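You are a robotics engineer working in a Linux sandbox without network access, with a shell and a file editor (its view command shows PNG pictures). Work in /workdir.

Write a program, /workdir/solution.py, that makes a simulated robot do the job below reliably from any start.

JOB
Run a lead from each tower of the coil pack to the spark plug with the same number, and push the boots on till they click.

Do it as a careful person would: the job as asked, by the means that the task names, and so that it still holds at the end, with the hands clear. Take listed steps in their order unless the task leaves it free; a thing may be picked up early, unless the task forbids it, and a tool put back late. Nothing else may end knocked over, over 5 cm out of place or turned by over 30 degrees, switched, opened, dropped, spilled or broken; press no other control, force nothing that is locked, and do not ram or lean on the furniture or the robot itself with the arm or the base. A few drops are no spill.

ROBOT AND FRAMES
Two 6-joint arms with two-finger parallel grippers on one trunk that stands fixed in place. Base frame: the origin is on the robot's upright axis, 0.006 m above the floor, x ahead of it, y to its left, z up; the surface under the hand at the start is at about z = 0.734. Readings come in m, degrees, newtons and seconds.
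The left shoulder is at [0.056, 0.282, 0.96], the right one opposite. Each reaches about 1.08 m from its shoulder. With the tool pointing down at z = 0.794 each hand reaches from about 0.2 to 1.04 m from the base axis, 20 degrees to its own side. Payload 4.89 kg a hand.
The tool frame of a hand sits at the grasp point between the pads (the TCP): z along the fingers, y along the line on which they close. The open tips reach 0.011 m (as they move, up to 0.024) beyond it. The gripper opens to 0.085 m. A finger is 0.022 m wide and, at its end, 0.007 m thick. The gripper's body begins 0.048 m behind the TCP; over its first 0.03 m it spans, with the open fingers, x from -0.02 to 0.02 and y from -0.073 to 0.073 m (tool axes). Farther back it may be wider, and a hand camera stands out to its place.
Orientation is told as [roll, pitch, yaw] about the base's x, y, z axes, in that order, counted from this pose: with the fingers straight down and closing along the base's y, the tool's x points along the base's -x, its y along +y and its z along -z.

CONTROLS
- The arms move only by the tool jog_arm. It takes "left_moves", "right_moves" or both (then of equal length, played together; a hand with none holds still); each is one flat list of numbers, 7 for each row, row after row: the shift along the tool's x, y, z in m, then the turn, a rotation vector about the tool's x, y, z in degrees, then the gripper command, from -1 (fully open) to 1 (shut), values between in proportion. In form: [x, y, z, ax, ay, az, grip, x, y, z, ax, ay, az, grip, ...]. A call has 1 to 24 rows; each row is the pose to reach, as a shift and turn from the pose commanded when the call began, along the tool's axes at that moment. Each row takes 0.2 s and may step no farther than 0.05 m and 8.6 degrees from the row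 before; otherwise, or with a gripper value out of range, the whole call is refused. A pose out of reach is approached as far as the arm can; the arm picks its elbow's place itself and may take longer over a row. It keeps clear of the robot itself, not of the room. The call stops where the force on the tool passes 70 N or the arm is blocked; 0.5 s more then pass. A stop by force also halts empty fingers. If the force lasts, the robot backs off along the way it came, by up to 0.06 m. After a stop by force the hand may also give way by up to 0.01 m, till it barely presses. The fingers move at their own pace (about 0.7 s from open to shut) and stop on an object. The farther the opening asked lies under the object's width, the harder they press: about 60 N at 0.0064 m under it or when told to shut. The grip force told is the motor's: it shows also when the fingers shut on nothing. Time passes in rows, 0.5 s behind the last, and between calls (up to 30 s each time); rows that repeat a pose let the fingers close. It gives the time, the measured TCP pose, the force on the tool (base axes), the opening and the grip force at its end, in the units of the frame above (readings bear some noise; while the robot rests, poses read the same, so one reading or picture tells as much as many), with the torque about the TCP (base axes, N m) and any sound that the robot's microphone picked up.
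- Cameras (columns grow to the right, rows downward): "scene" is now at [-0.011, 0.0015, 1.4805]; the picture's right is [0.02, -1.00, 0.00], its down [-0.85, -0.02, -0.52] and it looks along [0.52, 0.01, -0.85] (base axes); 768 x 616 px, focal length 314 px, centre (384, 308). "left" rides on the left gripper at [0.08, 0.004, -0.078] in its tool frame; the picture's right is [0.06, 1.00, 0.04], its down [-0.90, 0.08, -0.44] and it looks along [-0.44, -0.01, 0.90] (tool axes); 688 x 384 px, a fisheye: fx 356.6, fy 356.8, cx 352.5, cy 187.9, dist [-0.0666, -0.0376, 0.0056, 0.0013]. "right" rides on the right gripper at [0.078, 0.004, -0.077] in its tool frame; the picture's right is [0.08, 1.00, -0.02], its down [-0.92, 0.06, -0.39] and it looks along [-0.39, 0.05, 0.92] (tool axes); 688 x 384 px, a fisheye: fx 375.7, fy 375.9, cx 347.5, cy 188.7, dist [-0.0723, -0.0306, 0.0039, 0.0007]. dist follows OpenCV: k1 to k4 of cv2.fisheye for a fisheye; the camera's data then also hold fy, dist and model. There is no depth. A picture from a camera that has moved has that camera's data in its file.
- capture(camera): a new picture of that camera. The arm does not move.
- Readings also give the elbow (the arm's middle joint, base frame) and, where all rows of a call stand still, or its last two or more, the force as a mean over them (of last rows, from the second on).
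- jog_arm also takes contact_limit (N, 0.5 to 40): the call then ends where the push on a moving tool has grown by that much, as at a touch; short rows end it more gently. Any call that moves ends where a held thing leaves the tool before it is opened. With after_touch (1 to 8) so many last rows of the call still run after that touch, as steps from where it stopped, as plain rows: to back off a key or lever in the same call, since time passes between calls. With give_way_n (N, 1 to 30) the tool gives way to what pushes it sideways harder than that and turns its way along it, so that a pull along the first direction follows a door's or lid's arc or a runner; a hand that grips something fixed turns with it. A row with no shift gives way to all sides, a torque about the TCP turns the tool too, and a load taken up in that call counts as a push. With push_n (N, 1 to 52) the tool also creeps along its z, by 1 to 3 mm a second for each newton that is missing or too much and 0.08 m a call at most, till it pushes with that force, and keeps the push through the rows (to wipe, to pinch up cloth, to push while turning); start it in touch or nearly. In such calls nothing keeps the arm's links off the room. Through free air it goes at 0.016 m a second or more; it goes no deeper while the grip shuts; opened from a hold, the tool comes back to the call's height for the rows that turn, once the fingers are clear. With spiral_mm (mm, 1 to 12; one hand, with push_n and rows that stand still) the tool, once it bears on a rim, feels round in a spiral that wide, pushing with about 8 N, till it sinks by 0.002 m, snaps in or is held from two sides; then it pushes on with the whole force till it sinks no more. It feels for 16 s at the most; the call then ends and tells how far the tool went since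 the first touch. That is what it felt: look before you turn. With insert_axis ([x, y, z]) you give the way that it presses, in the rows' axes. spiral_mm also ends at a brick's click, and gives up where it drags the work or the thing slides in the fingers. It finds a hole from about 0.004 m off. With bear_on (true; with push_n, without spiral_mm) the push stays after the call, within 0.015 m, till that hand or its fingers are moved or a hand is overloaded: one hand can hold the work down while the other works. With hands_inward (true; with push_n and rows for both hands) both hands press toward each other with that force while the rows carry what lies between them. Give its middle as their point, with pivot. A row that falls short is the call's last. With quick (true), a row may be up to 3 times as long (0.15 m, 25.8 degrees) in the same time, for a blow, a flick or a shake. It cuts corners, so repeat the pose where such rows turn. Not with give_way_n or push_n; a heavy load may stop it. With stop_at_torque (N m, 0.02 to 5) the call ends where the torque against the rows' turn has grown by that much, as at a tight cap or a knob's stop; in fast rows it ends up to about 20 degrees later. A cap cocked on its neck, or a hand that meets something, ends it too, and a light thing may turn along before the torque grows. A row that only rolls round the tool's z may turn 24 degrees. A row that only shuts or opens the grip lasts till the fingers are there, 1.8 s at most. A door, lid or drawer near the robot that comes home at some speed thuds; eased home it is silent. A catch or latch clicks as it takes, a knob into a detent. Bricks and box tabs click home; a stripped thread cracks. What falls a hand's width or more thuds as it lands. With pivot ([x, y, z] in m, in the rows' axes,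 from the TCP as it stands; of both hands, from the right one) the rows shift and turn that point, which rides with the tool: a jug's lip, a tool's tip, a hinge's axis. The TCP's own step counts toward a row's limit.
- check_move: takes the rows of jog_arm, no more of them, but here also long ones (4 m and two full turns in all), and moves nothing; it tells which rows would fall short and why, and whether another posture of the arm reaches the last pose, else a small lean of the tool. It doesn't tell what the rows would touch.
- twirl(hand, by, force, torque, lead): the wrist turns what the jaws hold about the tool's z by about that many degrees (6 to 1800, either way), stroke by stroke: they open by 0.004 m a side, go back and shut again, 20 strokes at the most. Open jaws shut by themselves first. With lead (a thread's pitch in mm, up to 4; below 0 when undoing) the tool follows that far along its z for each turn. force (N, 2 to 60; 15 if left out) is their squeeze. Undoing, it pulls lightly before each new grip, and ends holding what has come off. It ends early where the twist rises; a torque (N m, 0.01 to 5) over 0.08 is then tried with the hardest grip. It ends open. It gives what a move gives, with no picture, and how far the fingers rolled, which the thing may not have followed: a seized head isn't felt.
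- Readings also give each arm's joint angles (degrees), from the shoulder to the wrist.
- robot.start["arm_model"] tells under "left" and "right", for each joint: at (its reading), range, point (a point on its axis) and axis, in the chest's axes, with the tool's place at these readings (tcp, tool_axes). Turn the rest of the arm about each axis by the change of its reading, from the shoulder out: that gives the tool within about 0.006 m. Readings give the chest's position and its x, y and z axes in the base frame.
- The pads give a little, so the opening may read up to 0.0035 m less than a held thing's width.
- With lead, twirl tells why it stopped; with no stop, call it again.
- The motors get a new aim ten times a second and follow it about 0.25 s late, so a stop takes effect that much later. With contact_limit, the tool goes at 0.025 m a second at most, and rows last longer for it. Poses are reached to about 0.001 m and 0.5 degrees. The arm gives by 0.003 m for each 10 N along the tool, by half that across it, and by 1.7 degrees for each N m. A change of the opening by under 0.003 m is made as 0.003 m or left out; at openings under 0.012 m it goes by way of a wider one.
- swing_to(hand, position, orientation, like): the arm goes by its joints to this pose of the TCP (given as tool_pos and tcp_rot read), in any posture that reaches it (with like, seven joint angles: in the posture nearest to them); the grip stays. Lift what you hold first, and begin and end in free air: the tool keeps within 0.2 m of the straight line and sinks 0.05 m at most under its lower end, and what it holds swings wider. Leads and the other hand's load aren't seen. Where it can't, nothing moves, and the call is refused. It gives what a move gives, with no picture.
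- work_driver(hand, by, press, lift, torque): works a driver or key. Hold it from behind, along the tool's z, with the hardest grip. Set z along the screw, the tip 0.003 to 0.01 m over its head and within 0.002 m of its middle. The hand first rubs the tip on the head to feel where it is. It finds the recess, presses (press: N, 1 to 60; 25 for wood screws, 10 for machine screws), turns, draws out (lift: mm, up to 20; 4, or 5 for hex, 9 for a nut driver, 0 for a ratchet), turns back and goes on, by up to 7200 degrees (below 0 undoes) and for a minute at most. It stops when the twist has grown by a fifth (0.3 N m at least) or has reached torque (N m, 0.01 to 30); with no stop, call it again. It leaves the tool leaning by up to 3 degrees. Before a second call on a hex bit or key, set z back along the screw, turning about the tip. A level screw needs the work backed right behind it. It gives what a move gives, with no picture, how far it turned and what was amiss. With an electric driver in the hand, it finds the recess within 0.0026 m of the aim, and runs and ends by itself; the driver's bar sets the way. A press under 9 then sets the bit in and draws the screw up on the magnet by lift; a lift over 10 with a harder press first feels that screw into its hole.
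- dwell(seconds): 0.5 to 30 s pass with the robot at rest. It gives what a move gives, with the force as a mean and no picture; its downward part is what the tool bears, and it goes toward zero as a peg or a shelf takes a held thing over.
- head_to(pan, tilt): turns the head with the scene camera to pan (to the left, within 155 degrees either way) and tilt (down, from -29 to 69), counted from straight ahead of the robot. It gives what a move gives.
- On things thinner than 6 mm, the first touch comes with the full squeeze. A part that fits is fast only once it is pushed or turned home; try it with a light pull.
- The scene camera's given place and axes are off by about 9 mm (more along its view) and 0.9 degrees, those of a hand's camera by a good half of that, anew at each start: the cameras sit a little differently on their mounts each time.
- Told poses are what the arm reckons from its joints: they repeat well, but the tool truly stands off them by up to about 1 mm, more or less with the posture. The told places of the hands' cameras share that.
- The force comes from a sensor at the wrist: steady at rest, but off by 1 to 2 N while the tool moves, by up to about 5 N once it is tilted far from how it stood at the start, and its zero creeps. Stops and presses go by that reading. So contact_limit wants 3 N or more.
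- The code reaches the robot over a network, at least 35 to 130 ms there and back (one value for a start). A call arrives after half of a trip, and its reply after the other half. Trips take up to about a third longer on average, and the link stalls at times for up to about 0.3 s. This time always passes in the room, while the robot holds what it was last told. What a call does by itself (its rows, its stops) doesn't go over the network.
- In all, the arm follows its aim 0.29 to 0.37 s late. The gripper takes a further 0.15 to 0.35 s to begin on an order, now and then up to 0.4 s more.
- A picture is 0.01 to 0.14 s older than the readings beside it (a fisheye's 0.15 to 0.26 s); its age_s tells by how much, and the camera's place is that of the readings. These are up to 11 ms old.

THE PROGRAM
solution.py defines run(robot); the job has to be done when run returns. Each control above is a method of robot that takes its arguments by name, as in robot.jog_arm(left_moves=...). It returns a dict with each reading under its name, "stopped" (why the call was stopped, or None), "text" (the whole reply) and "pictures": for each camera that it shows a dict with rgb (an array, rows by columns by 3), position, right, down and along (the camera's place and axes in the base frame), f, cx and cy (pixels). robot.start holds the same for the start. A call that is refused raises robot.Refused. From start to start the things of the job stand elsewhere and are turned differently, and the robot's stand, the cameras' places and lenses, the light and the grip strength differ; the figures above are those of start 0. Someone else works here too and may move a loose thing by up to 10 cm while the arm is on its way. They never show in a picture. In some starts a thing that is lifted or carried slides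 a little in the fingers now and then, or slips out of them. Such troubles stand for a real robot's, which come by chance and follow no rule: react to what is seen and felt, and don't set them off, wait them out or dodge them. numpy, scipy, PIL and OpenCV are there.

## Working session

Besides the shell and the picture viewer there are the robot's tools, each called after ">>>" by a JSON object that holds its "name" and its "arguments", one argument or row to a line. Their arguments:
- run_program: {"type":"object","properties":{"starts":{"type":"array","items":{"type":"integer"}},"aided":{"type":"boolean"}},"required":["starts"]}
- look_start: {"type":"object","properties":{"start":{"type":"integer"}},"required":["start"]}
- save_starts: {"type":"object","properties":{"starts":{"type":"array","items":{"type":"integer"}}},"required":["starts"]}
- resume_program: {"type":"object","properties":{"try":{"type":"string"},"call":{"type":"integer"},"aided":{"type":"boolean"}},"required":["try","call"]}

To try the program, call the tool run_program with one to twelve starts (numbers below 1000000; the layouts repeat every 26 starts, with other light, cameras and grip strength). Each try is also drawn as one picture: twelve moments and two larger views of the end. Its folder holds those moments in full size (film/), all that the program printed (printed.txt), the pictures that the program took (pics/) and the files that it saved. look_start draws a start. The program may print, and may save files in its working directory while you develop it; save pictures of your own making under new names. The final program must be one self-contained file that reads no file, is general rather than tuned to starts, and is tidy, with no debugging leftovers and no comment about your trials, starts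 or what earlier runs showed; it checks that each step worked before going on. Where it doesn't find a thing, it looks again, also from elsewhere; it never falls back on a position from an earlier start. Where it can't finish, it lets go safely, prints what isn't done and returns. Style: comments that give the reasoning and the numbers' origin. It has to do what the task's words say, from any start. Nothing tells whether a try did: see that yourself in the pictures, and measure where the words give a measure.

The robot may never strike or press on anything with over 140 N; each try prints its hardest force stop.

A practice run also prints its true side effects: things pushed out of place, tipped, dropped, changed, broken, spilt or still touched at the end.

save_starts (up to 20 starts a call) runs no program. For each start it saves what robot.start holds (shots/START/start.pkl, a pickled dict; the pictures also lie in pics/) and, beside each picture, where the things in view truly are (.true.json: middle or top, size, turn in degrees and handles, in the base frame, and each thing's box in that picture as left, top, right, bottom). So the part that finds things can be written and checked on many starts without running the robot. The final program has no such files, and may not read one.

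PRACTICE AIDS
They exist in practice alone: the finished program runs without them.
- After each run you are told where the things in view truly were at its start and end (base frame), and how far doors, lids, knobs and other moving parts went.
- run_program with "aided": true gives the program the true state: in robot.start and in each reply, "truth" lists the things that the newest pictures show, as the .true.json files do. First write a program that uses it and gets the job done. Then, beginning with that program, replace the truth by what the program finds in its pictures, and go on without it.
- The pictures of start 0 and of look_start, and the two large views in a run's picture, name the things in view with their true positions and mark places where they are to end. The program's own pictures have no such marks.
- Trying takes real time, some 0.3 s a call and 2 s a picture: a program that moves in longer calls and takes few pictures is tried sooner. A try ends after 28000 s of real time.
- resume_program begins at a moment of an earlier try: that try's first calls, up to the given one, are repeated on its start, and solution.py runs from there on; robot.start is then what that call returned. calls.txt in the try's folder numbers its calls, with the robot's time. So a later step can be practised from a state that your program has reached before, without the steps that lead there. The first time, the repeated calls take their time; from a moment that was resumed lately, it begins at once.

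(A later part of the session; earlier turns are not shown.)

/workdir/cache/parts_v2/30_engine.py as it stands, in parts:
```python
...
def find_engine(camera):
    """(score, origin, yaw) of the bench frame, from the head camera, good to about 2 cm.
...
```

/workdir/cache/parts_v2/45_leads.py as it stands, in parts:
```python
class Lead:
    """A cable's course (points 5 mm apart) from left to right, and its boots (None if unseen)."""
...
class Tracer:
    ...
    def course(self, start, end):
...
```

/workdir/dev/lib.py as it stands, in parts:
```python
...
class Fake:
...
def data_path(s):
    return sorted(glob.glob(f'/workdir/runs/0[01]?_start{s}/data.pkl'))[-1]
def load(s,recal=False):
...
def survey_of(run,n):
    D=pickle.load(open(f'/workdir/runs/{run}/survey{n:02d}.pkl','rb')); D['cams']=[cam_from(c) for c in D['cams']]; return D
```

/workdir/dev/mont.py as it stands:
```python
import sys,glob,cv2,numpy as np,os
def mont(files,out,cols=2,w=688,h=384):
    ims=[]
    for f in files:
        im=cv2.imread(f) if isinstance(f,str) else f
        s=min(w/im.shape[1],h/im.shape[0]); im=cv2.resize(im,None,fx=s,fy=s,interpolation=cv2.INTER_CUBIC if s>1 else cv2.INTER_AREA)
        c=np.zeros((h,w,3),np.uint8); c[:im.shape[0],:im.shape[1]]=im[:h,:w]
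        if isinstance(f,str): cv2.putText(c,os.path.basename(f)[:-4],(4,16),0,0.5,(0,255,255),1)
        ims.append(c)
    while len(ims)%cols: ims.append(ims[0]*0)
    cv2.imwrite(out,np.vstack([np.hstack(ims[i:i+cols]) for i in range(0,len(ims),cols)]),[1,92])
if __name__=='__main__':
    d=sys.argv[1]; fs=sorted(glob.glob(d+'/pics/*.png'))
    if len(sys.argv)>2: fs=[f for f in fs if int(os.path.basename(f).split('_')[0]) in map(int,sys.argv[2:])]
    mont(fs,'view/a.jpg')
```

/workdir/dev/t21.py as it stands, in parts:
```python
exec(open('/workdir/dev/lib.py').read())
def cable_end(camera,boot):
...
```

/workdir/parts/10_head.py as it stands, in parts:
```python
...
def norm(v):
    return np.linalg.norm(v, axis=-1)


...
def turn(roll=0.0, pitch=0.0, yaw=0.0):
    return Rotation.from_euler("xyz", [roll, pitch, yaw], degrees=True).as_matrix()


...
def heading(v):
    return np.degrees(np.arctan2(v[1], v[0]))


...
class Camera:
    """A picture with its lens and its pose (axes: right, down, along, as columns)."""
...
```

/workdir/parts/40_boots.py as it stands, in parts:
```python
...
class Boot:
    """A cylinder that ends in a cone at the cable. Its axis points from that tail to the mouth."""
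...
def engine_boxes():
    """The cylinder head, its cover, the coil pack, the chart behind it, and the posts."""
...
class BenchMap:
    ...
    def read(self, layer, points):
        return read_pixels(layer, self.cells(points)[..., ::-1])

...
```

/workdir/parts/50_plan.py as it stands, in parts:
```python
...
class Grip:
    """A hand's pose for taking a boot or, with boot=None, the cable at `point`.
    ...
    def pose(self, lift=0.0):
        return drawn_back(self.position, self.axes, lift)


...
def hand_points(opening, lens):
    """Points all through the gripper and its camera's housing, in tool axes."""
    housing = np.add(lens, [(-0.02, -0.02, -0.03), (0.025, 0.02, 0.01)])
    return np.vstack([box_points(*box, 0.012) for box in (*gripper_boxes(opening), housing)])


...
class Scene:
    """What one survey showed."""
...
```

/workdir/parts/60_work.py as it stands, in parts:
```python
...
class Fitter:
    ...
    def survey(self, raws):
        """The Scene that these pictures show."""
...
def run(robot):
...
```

View /workdir/view/a.jpg

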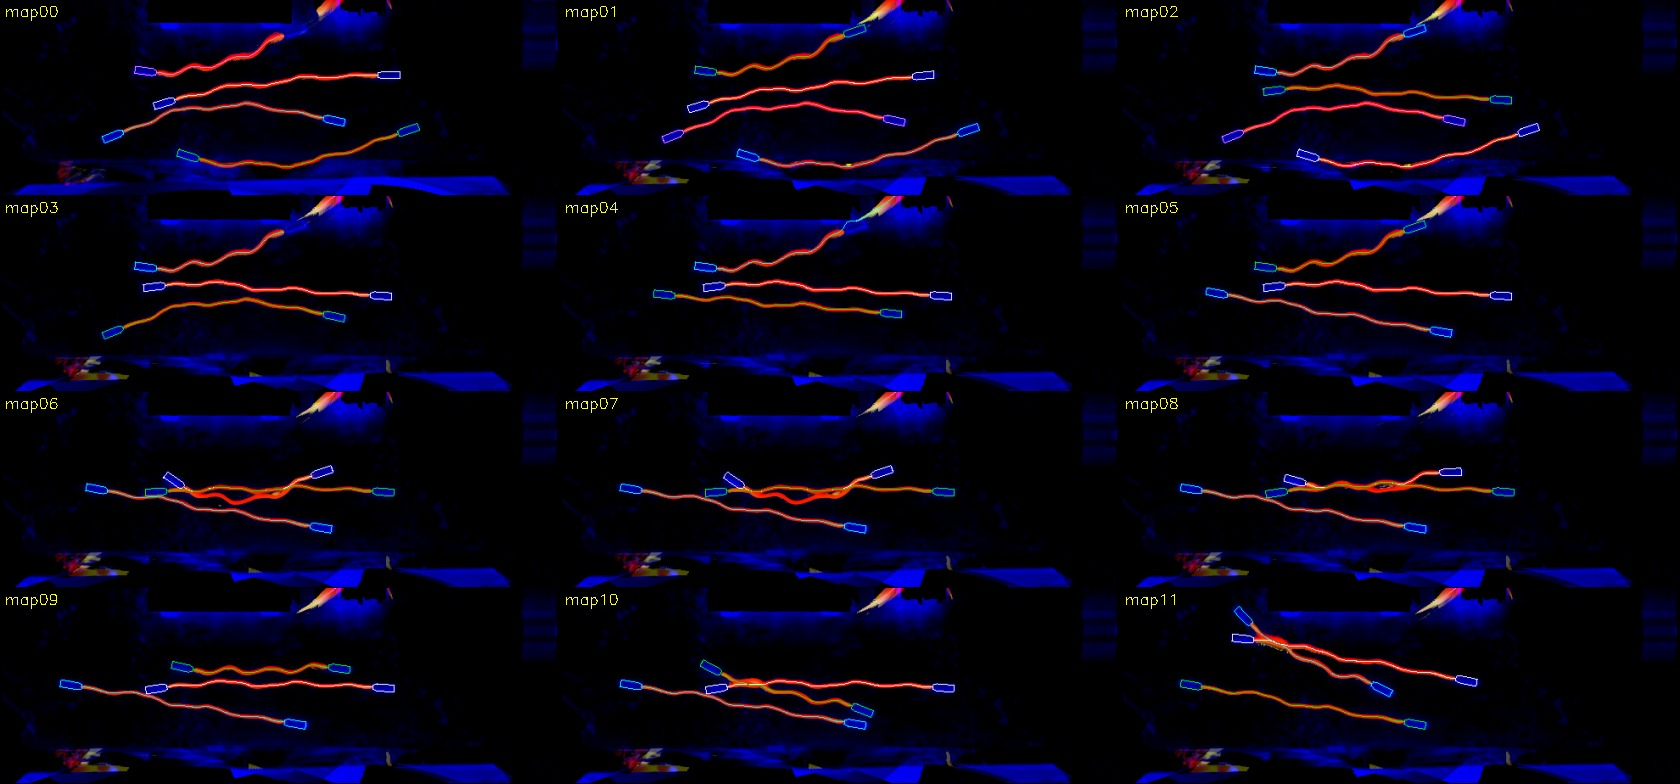

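View /workdir/view/b.jpg

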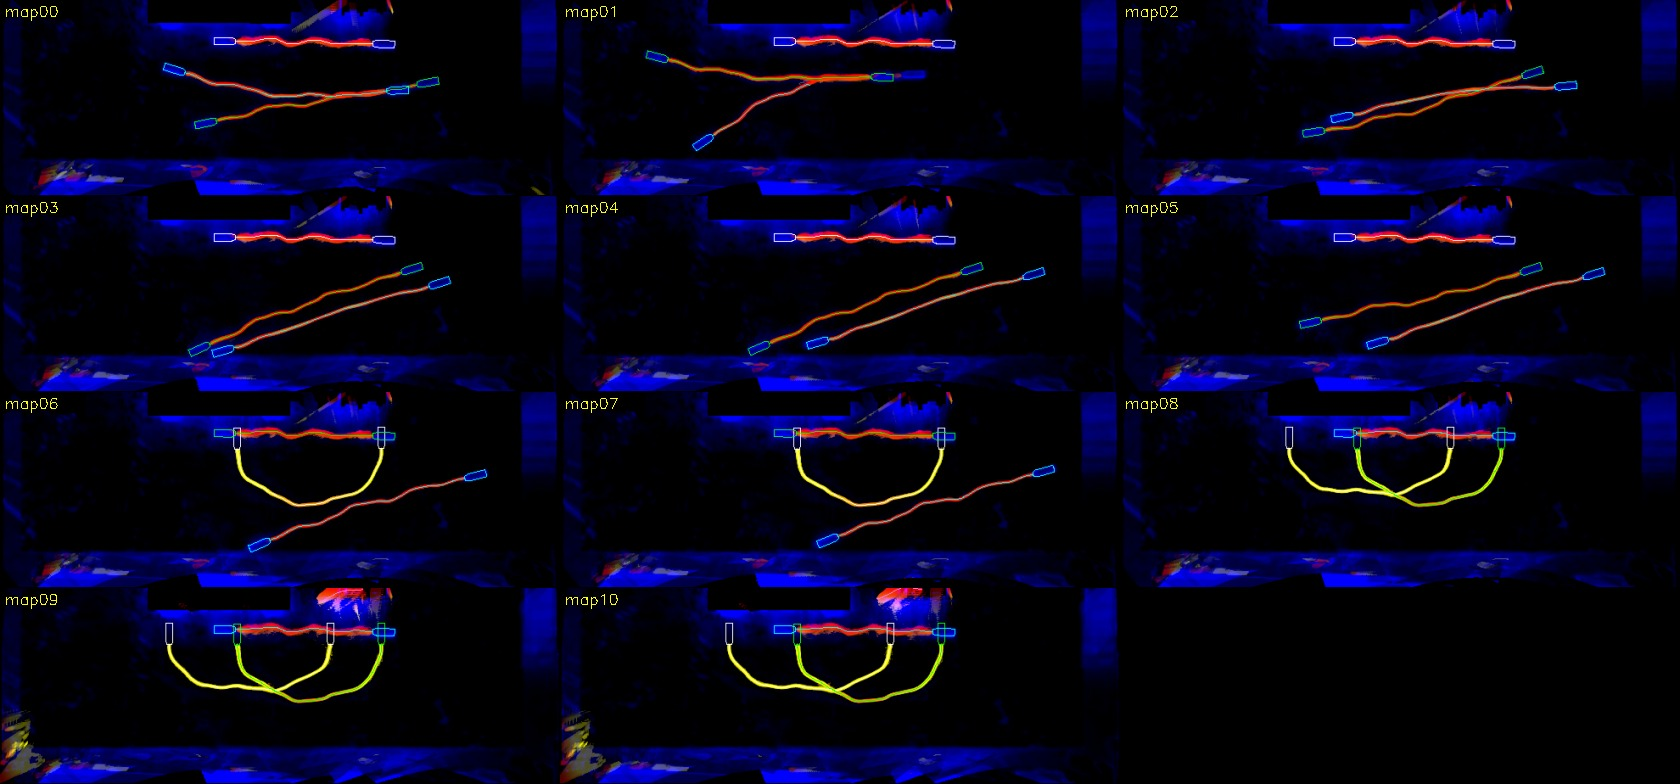

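```bash
cd /workdir && cat >> dev/lib.py <<'EOF'

def scene_of(run,n):
    """(Fitter, Scene) of a survey, cached."""
    D=survey_of(run,n); s=int(run.split('start')[1]); p=f'/workdir/runs/{run}/start.pkl'
    start=pickle.load(open(p,'rb')) if os.path.exists(p) else pickle.load(open(data_path(s),'rb'))['start']
    F=Fitter(Fake(start)); F.rig.origin,F.rig.axes,F.rig.mount_error=D['origin'],D['axes'],D['mount']; F.__dict__.update(D['state'])
    c=f'/workdir/cache/S_{run}_{n}.pkl'
    if not os.path.exists(c):
        F.rig.corrected=lambda c:c; keep={}; init=Scene.__init__
        def grab(self,rig,posts,edges,bench,fitted,loose,*a,**k): keep.update(cable=bench.cable_points(),leads=[[(l.course,[b and (b.centre,b.axis,b.size) for b in l.boots.values()]) for l in q] for q in (fitted,loose)])
        Scene.__init__=grab
        try: F.survey(D['cams'])
        finally: Scene.__init__=init
        keep['on']={k:(b.centre,b.axis) for k,b in F.on_posts.items()}; pickle.dump(keep,open(c,'wb'))
    K=pickle.load(open(c,'rb')); F.on_posts={k:Boot(*b) for k,b in K['on'].items()}
    class M:
        cable_points=staticmethod(lambda:K['cable'])
    fitted,loose=([Lead(c,[b and Boot(*b) for b in bs]) for c,bs in q] for q in K['leads'])
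    return F,Scene(F.rig,F.posts,F.edges,M,fitted,loose,F.visits)
EOF
cat > dev/t22.py <<'EOF'
exec(open('/workdir/dev/lib.py').read())
F,sc=scene_of('020_start35',0)
l=sc.loose[0]; print(l.course[::3].round(3).T, l.ends)
def why(g):
    out=[]
    for lift in (0,.03,.06):
        p,axes=g.pose(lift); hp=hand_points(g.opening,tuple(F.rig.told_mount[g.hand].pos)); pts=(p+hp@axes.T)[:,None]
        low,high=engine_boxes().swapaxes(0,1); hit=np.all((pts>low-.004)&(pts<high+.004),-1)
        out.append([(k,hp[hit[:,k]][0].round(3).tolist()) for k in np.flatnonzero(hit.any(0))])
    return out
for k in range(len(l.course)):
    if abs(l.course[k,1]+.205)<.015:
        yaw=heading(l.course[k-3]-l.course[k+3])
        for lean in (5,-5): print(k,l.course[k],round(yaw),lean,why(Grip('left',l.course[k],yaw,(lean,0))))
EOF
python dev/t22.py
```

```text
[[-0.036 -0.036 -0.036 -0.035 -0.032 -0.03  -0.03  -0.034 -0.04  -0.042 -0.042 -0.038 -0.034 -0.034 -0.036 -0.04  -0.042 -0.042 -0.042 -0.042 -0.042 -0.042 -0.042]
 [-0.037 -0.052 -0.067 -0.082 -0.096 -0.111 -0.126 -0.14  -0.154 -0.168 -0.183 -0.197 -0.212 -0.227 -0.241 -0.256 -0.27  -0.285 -0.3   -0.315 -0.33  -0.345 -0.359]
 [ 0.011  0.01   0.006  0.004  0.004  0.004  0.005  0.004  0.004  0.004  0.004  0.004  0.004  0.004  0.004  0.004  0.004  0.004  0.004  0.009  0.01   0.009  0.009]] [[-0.0363 -0.0113  0.0092]
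 [-0.0428 -0.3856  0.0087]]
32 [-0.0389 -0.1927  0.0035] 104 5 [[(np.int64(0), [-0.041, -0.04, -0.089]), (np.int64(1), [-0.053, -0.04, -0.145]), (np.int64(2), [0.058, -0.017, -0.08])], [(np.int64(0), [-0.02, -0.043, -0.031]), (np.int64(1), [-0.053, -0.04, -0.111])], [(np.int64(0), [-0.02, -0.043, -0.031]), (np.int64(1), [-0.053, -0.04, -0.078])]]
32 [-0.0389 -0.1927  0.0035] 104 -5 [[(np.int64(0), [-0.01, -0.043, -0.023]), (np.int64(1), [-0.02, -0.065, -0.09])], [(np.int64(0), [-0.02, -0.054, -0.046]), (np.int64(1), [-0.02, -0.065, -0.09])], [(np.int64(1), [-0.02, -0.065, -0.068])]]
33 [-0.0375 -0.1975  0.0035] 105 5 [[(np.int64(0), [-0.053, -0.04, -0.089]), (np.int64(1), [-0.053, -0.04, -0.145]), (np.int64(2), [0.058, -0.017, -0.08])], [(np.int64(0), [-0.02, -0.043, -0.031]), (np.int64(1), [-0.053, -0.04, -0.111])], [(np.int64(0), [-0.02, -0.043, -0.031]), (np.int64(1), [-0.053, -0.04, -0.078])]]
33 [-0.0375 -0.1975  0.0035] 105 -5 [[(np.int64(0), [-0.02, -0.054, -0.046]), (np.int64(1), [-0.02, -0.065, -0.079]), (np.int64(2), [0.103, -0.017, -0.07])], [(np.int64(0), [-0.02, -0.054, -0.046])], []]
34 [-0.036  -0.2022  0.0035] 102 5 [[(np.int64(0), [-0.053, -0.04, -0.089]), (np.int64(1), [-0.053, -0.04, -0.145]), (np.int64(2), [0.04, -0.017, -0.078])], [(np.int64(0), [-0.02, -0.043, -0.031]), (np.int64(1), [-0.053, -0.04, -0.111])], [(np.int64(0), [-0.02, -0.043, -0.031]), (np.int64(1), [-0.053, -0.04, -0.078])]]
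34 [-0.036  -0.2022  0.0035] 102 -5 [[(np.int64(0), [-0.02, -0.043, -0.031]), (np.int64(2), [0.04, -0.04, -0.078])], [(np.int64(0), [-0.02, -0.054, -0.046])], []]
35 [-0.0346 -0.2069  0.0035] 100 5 [[(np.int64(0), [-0.053, -0.04, -0.089]), (np.int64(1), [-0.053, -0.04, -0.145]), (np.int64(2), [0.04, -0.04, -0.078])], [(np.int64(0), [-0.02, -0.065, -0.057]), (np.int64(1), [-0.053, -0.04, -0.111])], [(np.int64(1), [-0.053, -0.04, -0.078])]]
35 [-0.0346 -0.2069  0.0035] 100 -5 [[(np.int64(2), [0.04, -0.04, -0.078])], [], []]
36 [-0.034  -0.2118  0.0038] 97 5 [[(np.int64(0), [-0.053, -0.04, -0.089]), (np.int64(1), [-0.053, -0.04, -0.145]), (np.int64(2), [0.028, -0.04, -0.078])], [(np.int64(1), [-0.053, -0.04, -0.111])], [(np.int64(1), [-0.053, -0.04, -0.078])]]
36 [-0.034  -0.2118  0.0038] 97 -5 [[(np.int64(2), [0.028, -0.04, -0.078])], [], []]
37 [-0.034  -0.2168  0.0042] 94 5 [[(np.int64(0), [-0.053, -0.04, -0.089]), (np.int64(1), [-0.053, -0.04, -0.145]), (np.int64(2), [0.028, -0.04, -0.078])], [(np.int64(1), [-0.053, -0.04, -0.111]), (np.int64(2), [0.02, -0.032, -0.031])], [(np.int64(1), [-0.053, -0.04, -0.078]), (np.int64(2), [0.02, -0.032, -0.023])]]
37 [-0.034  -0.2168  0.0042] 94 -5 [[(np.int64(2), [0.028, -0.04, -0.078])], [(np.int64(2), [0.02, -0.043, -0.031])], [(np.int64(2), [0.02, -0.043, -0.014])]]
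```

>>> {"name": "save_starts", "arguments": {
  "starts": [104,105,106,107,108,109,110,111,112,113,114,115,116,117,118,119,120,121,122,123]
}}

```text
start 104: the simulator could not run this start; take another
shots/105: start.pkl, pics/000_scene.true.json, pics/000_right.true.json, pics/000_left.true.json
shots/106: start.pkl, pics/000_scene.true.json, pics/000_right.true.json, pics/000_left.true.json
shots/107: start.pkl, pics/000_scene.true.json, pics/000_right.true.json, pics/000_left.true.json
shots/108: start.pkl, pics/000_scene.true.json, pics/000_right.true.json, pics/000_left.true.json
shots/109: start.pkl, pics/000_scene.true.json, pics/000_right.true.json, pics/000_left.true.json
shots/110: start.pkl, pics/000_scene.true.json, pics/000_right.true.json, pics/000_left.true.json
shots/111: start.pkl, pics/000_scene.true.json, pics/000_right.true.json, pics/000_left.true.json
shots/112: start.pkl, pics/000_scene.true.json, pics/000_right.true.json, pics/000_left.true.json
shots/113: start.pkl, pics/000_scene.true.json, pics/000_right.true.json, pics/000_left.true.json
shots/114: start.pkl, pics/000_scene.true.json, pics/000_right.true.json, pics/000_left.true.json
shots/115: start.pkl, pics/000_scene.true.json, pics/000_right.true.json, pics/000_left.true.json
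shots/116: start.pkl, pics/000_scene.true.json, pics/000_right.true.json, pics/000_left.true.json
shots/117: start.pkl, pics/000_scene.true.json, pics/000_right.true.json, pics/000_left.true.json
shots/118: start.pkl, pics/000_scene.true.json, pics/000_right.true.json, pics/000_left.true.json
shots/119: start.pkl, pics/000_scene.true.json, pics/000_right.true.json, pics/000_left.true.json
shots/120: start.pkl, pics/000_scene.true.json, pics/000_right.true.json, pics/000_left.true.json
shots/121: start.pkl, pics/000_scene.true.json, pics/000_right.true.json, pics/000_left.true.json
shots/122: start.pkl, pics/000_scene.true.json, pics/000_right.true.json, pics/000_left.true.json
shots/123: start.pkl, pics/000_scene.true.json, pics/000_right.true.json, pics/000_left.true.json
```

```bash
cd /workdir; ls shots | sort -n | tr '\n' ' '; ls shots/104 shots/104/pics; python -c "
import json,glob
for x in json.load(open(glob.glob('shots/104/pics/*scene*.true.json')[0])): print(str(x)[:330])"
```

```text
0 1 2 3 4 5 6 7 8 9 10 11 12 13 14 15 16 17 18 19 20 21 22 23 24 25 26 27 28 29 30 31 32 33 34 35 36 37 38 39 40 41 42 43 44 45 46 47 48 49 50 51 52 53 54 55 56 57 58 59 60 62 63 64 65 105 106 107 108 109 110 111 112 113 114 115 116 117 118 119 120 121 122 123 ls: cannot access 'shots/104': No such file or directory
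ls: cannot access 'shots/104/pics': No such file or directory
Traceback (most recent call last):
  File "<string>", line 3, in <module>
    for x in json.load(open(glob.glob('shots/104/pics/*scene*.true.json')[0])): print(str(x)[:330])
                            ~~~~~~~~~~~~~~~~~~~~~~~~~~~~~~~~~~~~~~~~~~~~~^^^
IndexError: list index out of range
```

```bash
cd /workdir && python -c "
import json,glob
for x in json.load(open(glob.glob('shots/105/pics/*scene*.true.json')[0])): print(str(x)[:300])"; cat parts/30_engine.py | sed -n 1,70p
```

```text
time_s
things
# ---------------------------------------------------------------------------------------------
# Finding the engine, calibrating the hand cameras, reading the labels
# ---------------------------------------------------------------------------------------------

BENCH_GUESS = 0.74      # base z of the bench to within about 1 cm; the calibration measures it


def log_colours(rgb, blur):
    """In logarithms, differences between pixels depend neither on exposure nor on colour cast."""
    return np.log(cv2.GaussianBlur(rgb.astype(np.float32), (0, 0), blur) + 12)


def find_engine(camera):
    """(score, origin, yaw) of the bench frame, from the head camera, good to about 2 cm.

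    Every place and heading is tried against the pattern of four yellow labels over white plugs,
    with four white labels on black beside them. The true place scores over 0.3.
    """
    cell = 0.004
    xs, ys = np.arange(0.3, 1.3, cell), np.arange(-0.9, 0.8, cell)
    red, green, blue = np.moveaxis(log_colours(camera.rgb, 0.8), -1, 0)

    def layer(image, height):
        return camera.sample(image, level_grid(xs, ys, BENCH_GUESS + height))

    def at(image, offset):
        shift = np.float32([[1, 0, offset[1] / cell], [0, 1, offset[0] / cell]])
        return cv2.warpAffine(image, shift, image.shape[::-1], borderMode=cv2.BORDER_REPLICATE,
                              flags=cv2.INTER_LINEAR | cv2.WARP_INVERSE_MAP)

    def beside(image, offset):
        return at(image, offset), at(image, -offset)

    def all_of(maps):
        return (np.min(maps, 0) + np.mean(maps, 0)) / 2

    label_height = POST_HEIGHT + LABEL_OVER_POST["left"]
    grey = (red + green + blue) / 3
    yellow = cv2.blur(layer(green - blue - np.maximum(red - green - 0.2, 0), label_height), (5, 3))
    white = layer(np.minimum(np.minimum(red, green), blue), POST_HEIGHT)
    upper, lower = cv2.blur(layer(grey, label_height), (5, 3)), layer(grey, POST_HEIGHT)
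    best = (-np.inf, None, None)
    for yaw in range(-54, 55, 2):
        ahead, left = turn(yaw=yaw).T[:2]
        plug = white - np.maximum(*beside(white, 0.016 * left))
        label = yellow - np.maximum(*beside(yellow, 0.03 * left)) + 0.3 * at(plug, -0.033 * ahead)
        plugs = all_of([at(label, k * ROW_PITCH["left"] * left) for k in (-1.5, -0.5, 0.5, 1.5)])
        tower = at(np.maximum(*beside(lower, 0.02 * left)), -0.012 * ahead)
        gap = np.minimum(*beside(upper, 0.02 * left)) - (upper + tower) / 2
        towers = all_of([at(gap, k * ROW_PITCH["right"] * left) for k in (-1, 0, 1)])
        # The camera's own error lets the coil pack appear up to 2 cm off beside the head.
        towers = at(cv2.dilate(towers, np.ones((11, 11))), ROW_MIDDLE["right"] * left)
        score = np.sqrt(np.maximum(plugs, 0) * np.maximum(towers, 0))
        i, j = np.unravel_index(score.argmax(), score.shape)
        if score[i, j] > best[0]:
            best = (score[i, j], np.array([xs[i], ys[j], BENCH_GUESS]), yaw)
    return best


def match_stains(cameras, clear, height, cell, search):
    """Pairs (camera, bench point, other camera, bench point) that show the same stain."""
    half = 12
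    grid = level_grid(np.arange(-0.44, 0.02, cell), np.arange(-0.8, 0.5, cell), height)
    flats, quality = [], []
    for camera in cameras:
        pixels = camera.project(grid)
        colours = read_pixels(log_colours(camera.rgb, 0.6), pixels)
        grey, redness = colours.mean(-1), colours[..., 0] - colours[..., 1]
        distance = norm(grid - camera.pos)
        # Use only bare bench (not dark, not orange), seen at less than 60 degrees' slant.
```

```bash
cd /workdir && python -c "
import json,glob
for x in json.load(open(glob.glob('shots/105/pics/*scene*.true.json')[0]))['things']: print(str(x)[:280])" | awk '!s[$2$3]++' 
```

```text
{'name': 'plug lead', 'centre': [0.34, 0.024, 0.753], 'corners': [[0.415, 0.248, 0.757], [0.332, -0.21, 0.757], [0.332, -0.21, 0.757], [0.415, 0.248, 0.757]], 'top_z': 0.759, 'box': [280, 342, 465, 383]}
{'name': 'lead boot', 'centre': [0.427, 0.269, 0.757], 'size': [0.018, 0.018, 0.052], 'yaw': -19.0, 'tilt': 90, 'foot_top_z': [0.748, 0.766], 'box': [262, 332, 281, 345]}
```

```bash
cd /workdir && cat > dev/t23.py <<'EOF'
exec(open('/workdir/dev/lib.py').read())
import json
rows=[]
for s in sorted(map(int,os.listdir('shots')),key=lambda s:(s%26,s)):
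    c=f'cache/rough{s}.pkl'
    if not os.path.exists(c):
        st=pickle.load(open(f'shots/{s}/start.pkl','rb')); pickle.dump(find_engine(Camera('scene',st['pictures']['scene'])),open(c,'wb'))
    sc,o,yaw=pickle.load(open(c,'rb')); T={}
    for f in glob.glob(f'shots/{s}/pics/*.true.json'):
        for x in json.load(open(f))['things']:
            if x['name']=='plug lead': T[tuple(x['centre'])]=x
    f=lambda p:(np.array(p)-o)@turn(yaw=yaw); out=[]
    for x in sorted(T.values(),key=lambda x:-f(x['centre'])[0]):
        a,b=sorted([f(x['corners'][0]),f(x['corners'][2])],key=lambda p:-p[1]); m=f(x['centre'])
        out.append(f"{'S' if norm(a-b)<.36 else 'L'} {a[0]*100:3.0f},{a[1]*100:3.0f} {m[0]*100:3.0f} {b[0]*100:3.0f},{b[1]*100:3.0f}"+('!' if min(a[0],b[0],m[0])>-.065 else 'v' if min(a[2],b[2],m[2])<-.03 else ' '))
    print(f'{s:3d} {sc:.1f} {o[0]:.2f} {yaw:3d}','|'.join(out),'' if len(T)==4 else '###')
EOF
python dev/t23.py
```

```text
  0 0.7 0.52   0 S -10, 16  -7  -2,-14 |L -17, 12 -13 -12,-36 |L -24, 24 -20 -22,-23 |L -29,  6 -30 -25,-40  
 26 0.7 0.51   0 S  -8, 15  -6  -0,-15 |L -15, 11 -12 -10,-36 |L -22, 23 -18 -20,-23 |L -29,  6 -29 -24,-41  
 52 0.7 0.53   0 S -11, 17  -8  -2,-13 |L -17, 13 -14 -12,-35 |L -25, 25 -20 -23,-22 |L -31,  7 -31 -26,-40  
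  1 0.6 0.69 -12 L -15, 13  -9  -6,-34 |S -13,-12 -12  -9,-44 |L -22,  1 -25 -25,-47 |L -30, 12 -33 -29,-35  
 27 0.7 0.67 -12 L -13, 15  -8  -5,-32 |S -12,-10 -11  -8,-41 |L -22,  3 -24 -23,-45 |L -29, 14 -31 -28,-33  
 53 0.7 0.65 -12 L -11, 14  -5  -2,-33 |S -10,-11  -8  -5,-43 |L -18,  0 -22 -21,-47 |L -26, 12 -29 -26,-35  
105 0.5 0.68 -12 L -13, 13  -8  -5,-34 |S -12,-12 -10  -8,-44 |L -21,  0 -24 -23,-47 |L -29, 11 -32 -28,-36  
  2 0.8 0.66   0 S  -5,  5  -7  -7,-26 |L -12,  2  -9  -6,-45 |L -26,  9 -20 -16,-38 |L -25, 25 -24 -27,-23  
 28 0.8 0.68   0 S  -7,  4  -9 -10,-27 |L -15,  1 -12  -8,-46 |L -28,  9 -22 -18,-38 |L -28, 24 -26 -30,-23  
 54 0.7 0.67   0 S  -5,  4  -7  -8,-27 |L -13,  1 -10  -7,-46 |L -27,  9 -20 -18,-38 |L -26, 24 -25 -28,-23  
106 0.7 0.66   0 S  -5,  4  -6  -6,-27!|L -12,  0  -9  -6,-47 |L -26,  8 -19 -15,-39 |L -25, 23 -24 -27,-24  
  3 0.8 0.70  14 S -12,-10  -6  -1,-40 |L -20,  7 -21 -14,-39 |L -24, 16 -23 -23,-32 |L -27, 10 -27 -32,-37  
 29 0.7 0.66  14 S  -8,-10  -1   3,-39 |L -16,  7 -17 -11,-38 |L -20, 17 -19 -19,-31 |L -24, 10 -23 -28,-37  
 55 0.7 0.70  14 S -12,-10  -5  -0,-40 |L -20,  8 -21 -14,-38 |L -24, 17 -23 -23,-31 |L -27, 10 -27 -32,-37  
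107 0.7 0.66  14 S  -8,-10  -1   4,-40 |L -15,  8 -17 -11,-38 |L -20, 17 -19 -19,-31 |L -23, 11 -23 -28,-36  
  4 0.7 0.70  -8 S  -4,-12  -2  -3,-43!|L -11,  5 -17 -15,-41 |L -18, 28 -21 -28,-18 |L -22, 12 -24 -25,-35  
 30 0.6 0.70  -6 S  -5,-11  -3  -5,-43!|L -11,  4 -18 -16,-41 |L -18, 29 -21 -29,-17 |L -22, 14 -24 -26,-34  
 56 0.8 0.69  -8 S  -3,-12  -1  -2,-43!|L -10,  5 -16 -13,-41 |L -18, 28 -20 -27,-18 |L -22, 13 -23 -24,-35  
108 0.6 0.67  -8 S  -1,-11   1  -0,-43!|L  -8,  5 -14 -12,-41 |L -16, 28 -18 -25,-18 |L -20, 13 -21 -22,-35  
  5 0.6 0.62 -12 L -12, 22  -9  -6,-26 |S  -5,  3 -11 -15,-27 |L -21, -2 -17  -9,-48 |L -23, 14 -29 -28,-31  
 31 0.7 0.60 -12 L -11, 23  -8  -5,-24 |S  -4,  5 -10 -13,-26 |L -20, -1 -16  -8,-46 |L -21, 17 -27 -27,-29  
 57 0.7 0.62 -12 L -12, 22  -9  -6,-26 |S  -7,  4 -11 -14,-27 |L -22, -2 -17  -9,-48 |L -23, 16 -28 -28,-30  
109 0.7 0.60 -12 L -10, 25  -7  -4,-23 |S  -4,  6  -9 -13,-24 |L -20,  0 -15  -7,-45 |L -21, 18 -26 -26,-28  
  6 0.9 0.60   0 L  -7, 12  -8  -9,-36 |L -19, 13 -10  -3,-28 |L -19, 26 -11  -2,-19 |S -15,-34 -13 -11,-66  
 32 0.8 0.58   0 L  -7,  9  -7  -8,-39 |L -17, 11  -9  -1,-30 |S -11,-31  -9  -6,-62 |L -17, 24 -10   1,-21  
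 58 0.7 0.60   0 L  -6, 10  -8  -9,-38 |L -19, 12 -10  -3,-29 |L -19, 24 -11  -2,-21 |S -14,-17 -14 -14,-49  
110 0.9 0.62   0 L -11, 10 -11 -12,-38 |L -21, 12 -12  -5,-29 |L -20, 25 -13  -3,-20 |S -17,-32 -14 -11,-63  
  7 0.7 0.69  10 S -10, -3  -9 -12,-34 |L -20, 16 -15  -9,-31 |L -18, 22 -19 -19,-26 |L -26, 12 -23 -27,-35  
 33 0.6 0.67  12 S  -9, -5  -8 -11,-36 |L -18, 15 -14  -8,-32 |L -16, 21 -17 -19,-27 |L -24, 11 -21 -26,-35  
 59 0.7 0.70  10 S -11, -5 -10 -12,-37 |L -21, 14 -16 -10,-33 |L -20, 20 -20 -21,-28 |L -27, 11 -25 -27,-37  
111 0.6 0.71  14 S -13, -5 -13 -17,-36 |L -23, 14 -18 -14,-33 |L -19, 21 -21 -24,-27 |L -28, 11 -26 -32,-36  
  8 0.6 0.64   8 S  -7,  2  -7  -6,-30 |L -20,  1 -16 -15,-47 |L -12, 10 -17 -15,-36 |L -25,  3 -19 -19,-44  
 34 0.7 0.63   8 S  -5,  3  -6  -5,-29!|L -19,  2 -14 -15,-45 |L -11,  9 -17 -13,-35 |L -24,  4 -18 -17,-43  
 60 0.7 0.64   8 S  -6,  1  -8  -6,-30 |L -20,  1 -16 -16,-46 |L -12,  9 -18 -14,-36 |L -25,  3 -19 -17,-44  
112 0.7 0.64  10 S  -6,  2  -9  -8,-30 |L -20,  2 -15 -18,-44 |L -12,  9 -19 -15,-34 |L -26,  4 -20 -21,-42  
  9 0.8 0.56   0 S  -3, -6  -4  -1,-37!|L -14,  6 -16 -14,-41 |L -23, -2 -18 -13,-48 |L -33, 20 -33 -25,-24  
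 35 0.6 0.55   2 S  -4, -5  -4  -4,-37!|L -12,  7 -16 -16,-41 |L -23, -1 -18 -14,-48 |S -43,  2 -42 -40,-22v 
113 0.6 0.56   2 S  -4, -6  -5  -3,-37!|L -14,  7 -17 -16,-41 |L -23, -1 -19 -15,-48 |L -33, 21 -34 -26,-23  
 10 0.6 0.65  12 S  -5, -1  -8  -9,-33 |L  -9,  1  -9 -14,-45 |L -15, 25 -16 -16,-23 |L -25, 15 -23 -25,-32  
 36 0.6 0.65  10 S  -6, -1  -7  -7,-33 |L -10,  1  -8 -14,-45 |L -17, 24 -16 -16,-24 |L -27, 14 -23 -25,-33  
 62 0.7 0.66  12 S  -6, -2  -9  -9,-33 |L -11,  1 -10 -17,-45 |L -16, 24 -16 -18,-24 |L -28, 13 -23 -27,-32  
114 0.7 0.68  12 S  -8, -2 -10 -11,-33 |L -12,  1 -11 -18,-45 |L -18, 24 -18 -19,-24 |L -29, 14 -25 -29,-32  
 11 0.7 0.70   8 L -10, 25  -8  -6,-23 |S  -5, 16 -11 -17,-14 |L -18,  2 -24 -25,-44 |L -28, 12 -27 -30,-34  
 37 0.6 0.68   8 L  -8, 24  -6  -4,-24 |S  -3, 14 -10 -15,-15 |L -17,  1 -22 -23,-45 |L -27, 11 -25 -28,-35  
 63 0.5 0.67   6 L  -8, 22  -5  -2,-26 |S  -3, 13  -8 -13,-17 |L -15, -0 -20 -20,-48 |L -25,  8 -24 -26,-38  
115 0.7 0.69   8 L  -9, 24  -7  -5,-24 |S  -3, 15 -10 -14,-14 |L -17,  2 -23 -24,-45 |L -27, 10 -25 -29,-35  
 12 0.7 0.65  -8 S  -9,  6  -8  -2,-23 |L  -5, -3 -12 -14,-49 |L -17, 21 -14  -7,-25 |L -22, 15 -25 -24,-33  
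 38 0.6 0.61  -8 S  -3, 10  -2   2,-21!|L  -1,  0  -8 -11,-46 |L -12, 24  -9  -4,-23 |L -18, 19 -21 -21,-29  
 64 0.6 0.64  -8 S  -6, 12  -5  -1,-19!|L  -4,  1 -11 -14,-45 |L -15, 25 -12  -7,-22 |L -21, 20 -24 -23,-28  
116 0.7 0.65  -8 S  -8, 10  -6  -2,-21 |L  -5, -0 -12 -15,-46 |L -16, 24 -13  -9,-23 |L -22, 18 -25 -25,-29  
 13 0.6 0.69  -6 L  -4, 20  -6  -7,-28 |S -15, -2 -13 -11,-34 |L -21, -1 -19 -17,-49 |L -24, 17 -31 -31,-29  
 39 0.6 0.70  -6 L  -5, 19  -7  -8,-29 |S -16, -4 -15 -12,-36 |L -22, -2 -20 -18,-50 |L -25, 16 -32 -32,-30  
 65 0.7 0.71  -8 L  -6, 18  -8  -7,-30 |S -16, -5 -14 -11,-36 |L -23, -3 -20 -16,-51 |L -26, 14 -32 -30,-30  
117 0.7 0.68  -6 L  -3, 20  -5  -6,-28!|S -14, -3 -12 -10,-35 |L -20, -1 -18 -16,-49 |L -23, 16 -30 -29,-29  
 14 0.6 0.84  -2 S  -1,  5  -3  -6,-27!|L -11, 18 -13 -19,-29 |L -20, 15 -21 -23,-33 |L -22, 28 -24 -27,-20  
 40 0.7 0.86  -4 S  -4,  3  -5  -7,-29 |L -14, 14 -15 -20,-33 |L -22, 11 -23 -24,-37 |L -25, 24 -27 -28,-24  
118 0.6 0.86  -4 S  -3,  2  -6  -7,-30 |L -14, 14 -14 -20,-32 |L -22, 11 -23 -24,-36 |L -25, 24 -27 -28,-24  
 15 0.6 0.78   8 S -10, -4 -13 -14,-35 |L -15, 17 -17 -18,-31 |L -20,  1 -22 -26,-46 |L -27, 14 -28 -28,-34  
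 41 0.5 0.77   8 S  -9, -6 -11 -13,-37 |L -13, 15 -15 -17,-33 |L -19, -1 -21 -25,-48 |L -26, 12 -27 -27,-35  
119 0.7 0.79   8 S -11, -7 -15 -15,-38 |L -16, 15 -18 -19,-33 |L -21, -1 -23 -27,-49 |L -29, 12 -29 -30,-36  
 16 0.5 0.64   6 S  -4, 16  -2  -2,-16!|L  -9, 21 -10 -17,-25 |L -15, 22 -22 -28,-24 |L -22,  8 -23 -25,-39  
 42 0.7 0.65   6 S  -5, 13  -4  -4,-19!|L -11, 18 -12 -18,-28 |L -17, 20 -24 -29,-27 |L -24,  6 -25 -27,-42  
120 0.6 0.64   6 S  -5, 11  -2  -3,-19!|L -10, 18 -11 -18,-28 |L -16, 19 -23 -28,-27 |L -22,  5 -24 -25,-42  
 17 0.7 0.77   2 S   1, -2  -3  -3,-33!|L  -2, 11  -3  -6,-36!|L  -4,  0  -9 -14,-47 |L -15, 17 -12 -21,-25  
 43 0.7 0.81   0 S  -3, -4  -6  -7,-36 |L  -7,  9  -7  -9,-39 |L  -9, -2 -12 -16,-50 |L -20, 15 -17 -23,-31  
121 0.7 0.80   0 S  -2, -2  -4  -5,-33!|L  -5, 11  -5  -7,-37 |L  -7,  0 -11 -14,-47 |L -18, 17 -15 -21,-28  
 18 0.7 0.66  -6 S  -5, 12  -4  -0,-20!|L -16, -0  -9 -13,-44 |L -20, 14 -20 -21,-34 |L -24, 24 -27 -26,-24  
 44 0.7 0.65  -8 S  -5, 13  -4   1,-18!|L -15,  1  -8 -11,-43 |L -21, 15 -19 -21,-33 |L -25, 24 -27 -25,-23  
122 0.7 0.65  -6 S  -5, 14  -4   0,-17!|L -15,  2  -9 -13,-42 |L -20, 16 -20 -21,-32 |L -24, 26 -27 -26,-21  
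 19 0.6 0.66   6 L -12, 12 -17 -22,-34 |L -17, 25 -17 -18,-23 |S -26, 10 -19 -14,-18 |L -23, 21 -23 -28,-25  
 45 0.8 0.65   6 L -12, 10 -17 -23,-36 |L -17, 22 -17 -17,-26 |S -27,  8 -19 -13,-20 |L -23, 19 -23 -28,-28  
123 0.8 0.66   6 L -12, 11 -17 -23,-35 |L -17, 23 -18 -17,-25 |S -27,  8 -19 -14,-20 |L -23, 20 -24 -28,-28  
 20 0.7 0.69  12 L -15, 15 -12  -9,-33 |S -22, 12 -21 -18,-20 |L -25, 22 -23 -22,-26 |L -29, 19 -28 -30,-28  
 46 0.7 0.69  14 L -14, 16 -12 -10,-32 |S -22, 13 -21 -19,-19 |L -24, 23 -23 -23,-25 |L -29, 21 -28 -31,-27  
 21 0.4 0.72 -12 L -14, 11 -10 -10,-36 |S -15, -8 -18 -18,-39 |L -27, 19 -24 -25,-28 |L -28,  7 -32 -35,-40  
 47 0.5 0.65 -14 L  -8, 16  -3  -3,-31 |S  -8, -3 -10 -10,-35 |L -21, 23 -17 -18,-24 |L -21, 11 -25 -26,-37  
 22 0.6 0.61   6 L -17, 10 -18 -13,-37 |S -19, 19 -19 -16,-13 |L -24, 11 -23 -25,-37 |L -27, 26 -32 -29,-20  
 48 0.8 0.62   4 L -18, 10 -17 -12,-36 |S -21, 19 -20 -17,-13 |L -25, 11 -23 -25,-36 |L -30, 27 -33 -29,-20  
 23 0.7 0.62 -12 L -20,  4  -9  -4,-40 |S -13, -3 -12 -12,-34 |L -19, 16 -24 -20,-26 |L -31,  9 -26 -24,-38  
 49 0.6 0.61 -12 L -19,  3  -8  -2,-41 |S -11, -4 -11 -11,-35 |L -19, 16 -23 -22,-28 |L -30,  8 -25 -21,-39  
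 24 0.7 0.57  -2 L  -8,  2  -8  -8,-46 |S -15, 13 -13 -13,-19 |L -18, -2 -21 -17,-49 |L -26, 14 -26 -28,-33  
 50 0.8 0.56  -4 L  -7,  1  -6  -6,-47 |S -14, 12 -13 -12,-20 |L -17, -3 -19 -15,-50 |L -25, 13 -25 -26,-34  
 25 0.5 0.76  34 S -18, 14 -15 -13,-17 |L -20,  6 -19 -19,-42 |L -23, 25 -22 -22,-23 |L -27, 13 -30 -28,-34  
 51 0.6 0.76  34 S -19, 14 -16 -14,-18 |L -20,  5 -20 -19,-43 |L -24, 24 -23 -23,-24 |L -28, 13 -31 -29,-34  
```

```bash
cd /workdir && ls runs/020_start44/film; python -c "
from PIL import Image
import glob
f=sorted(glob.glob('runs/020_start44/film/*')); print([Image.open(x).size for x in f if x.endswith(('png','jpg'))])"; ls view
```

```text
00_0s.png
01_23s.png
02_57s.png
03_89s.png
04_124s.png
05_161s.png
06_202s.png
07_255s.png
08_321s.png
09_424s.png
10_529s.png
11_641s.png
[(640, 400), (640, 400), (640, 400), (640, 400), (640, 400), (640, 400), (640, 400), (640, 400), (640, 400), (640, 400), (640, 400), (640, 400)]
a.jpg
a.png
b.jpg
cal0.pkl
m0.jpg
m12.jpg
m18.jpg
m24.jpg
m6.jpg
p.txt
top0.jpg
top1.jpg
top2.jpg
```

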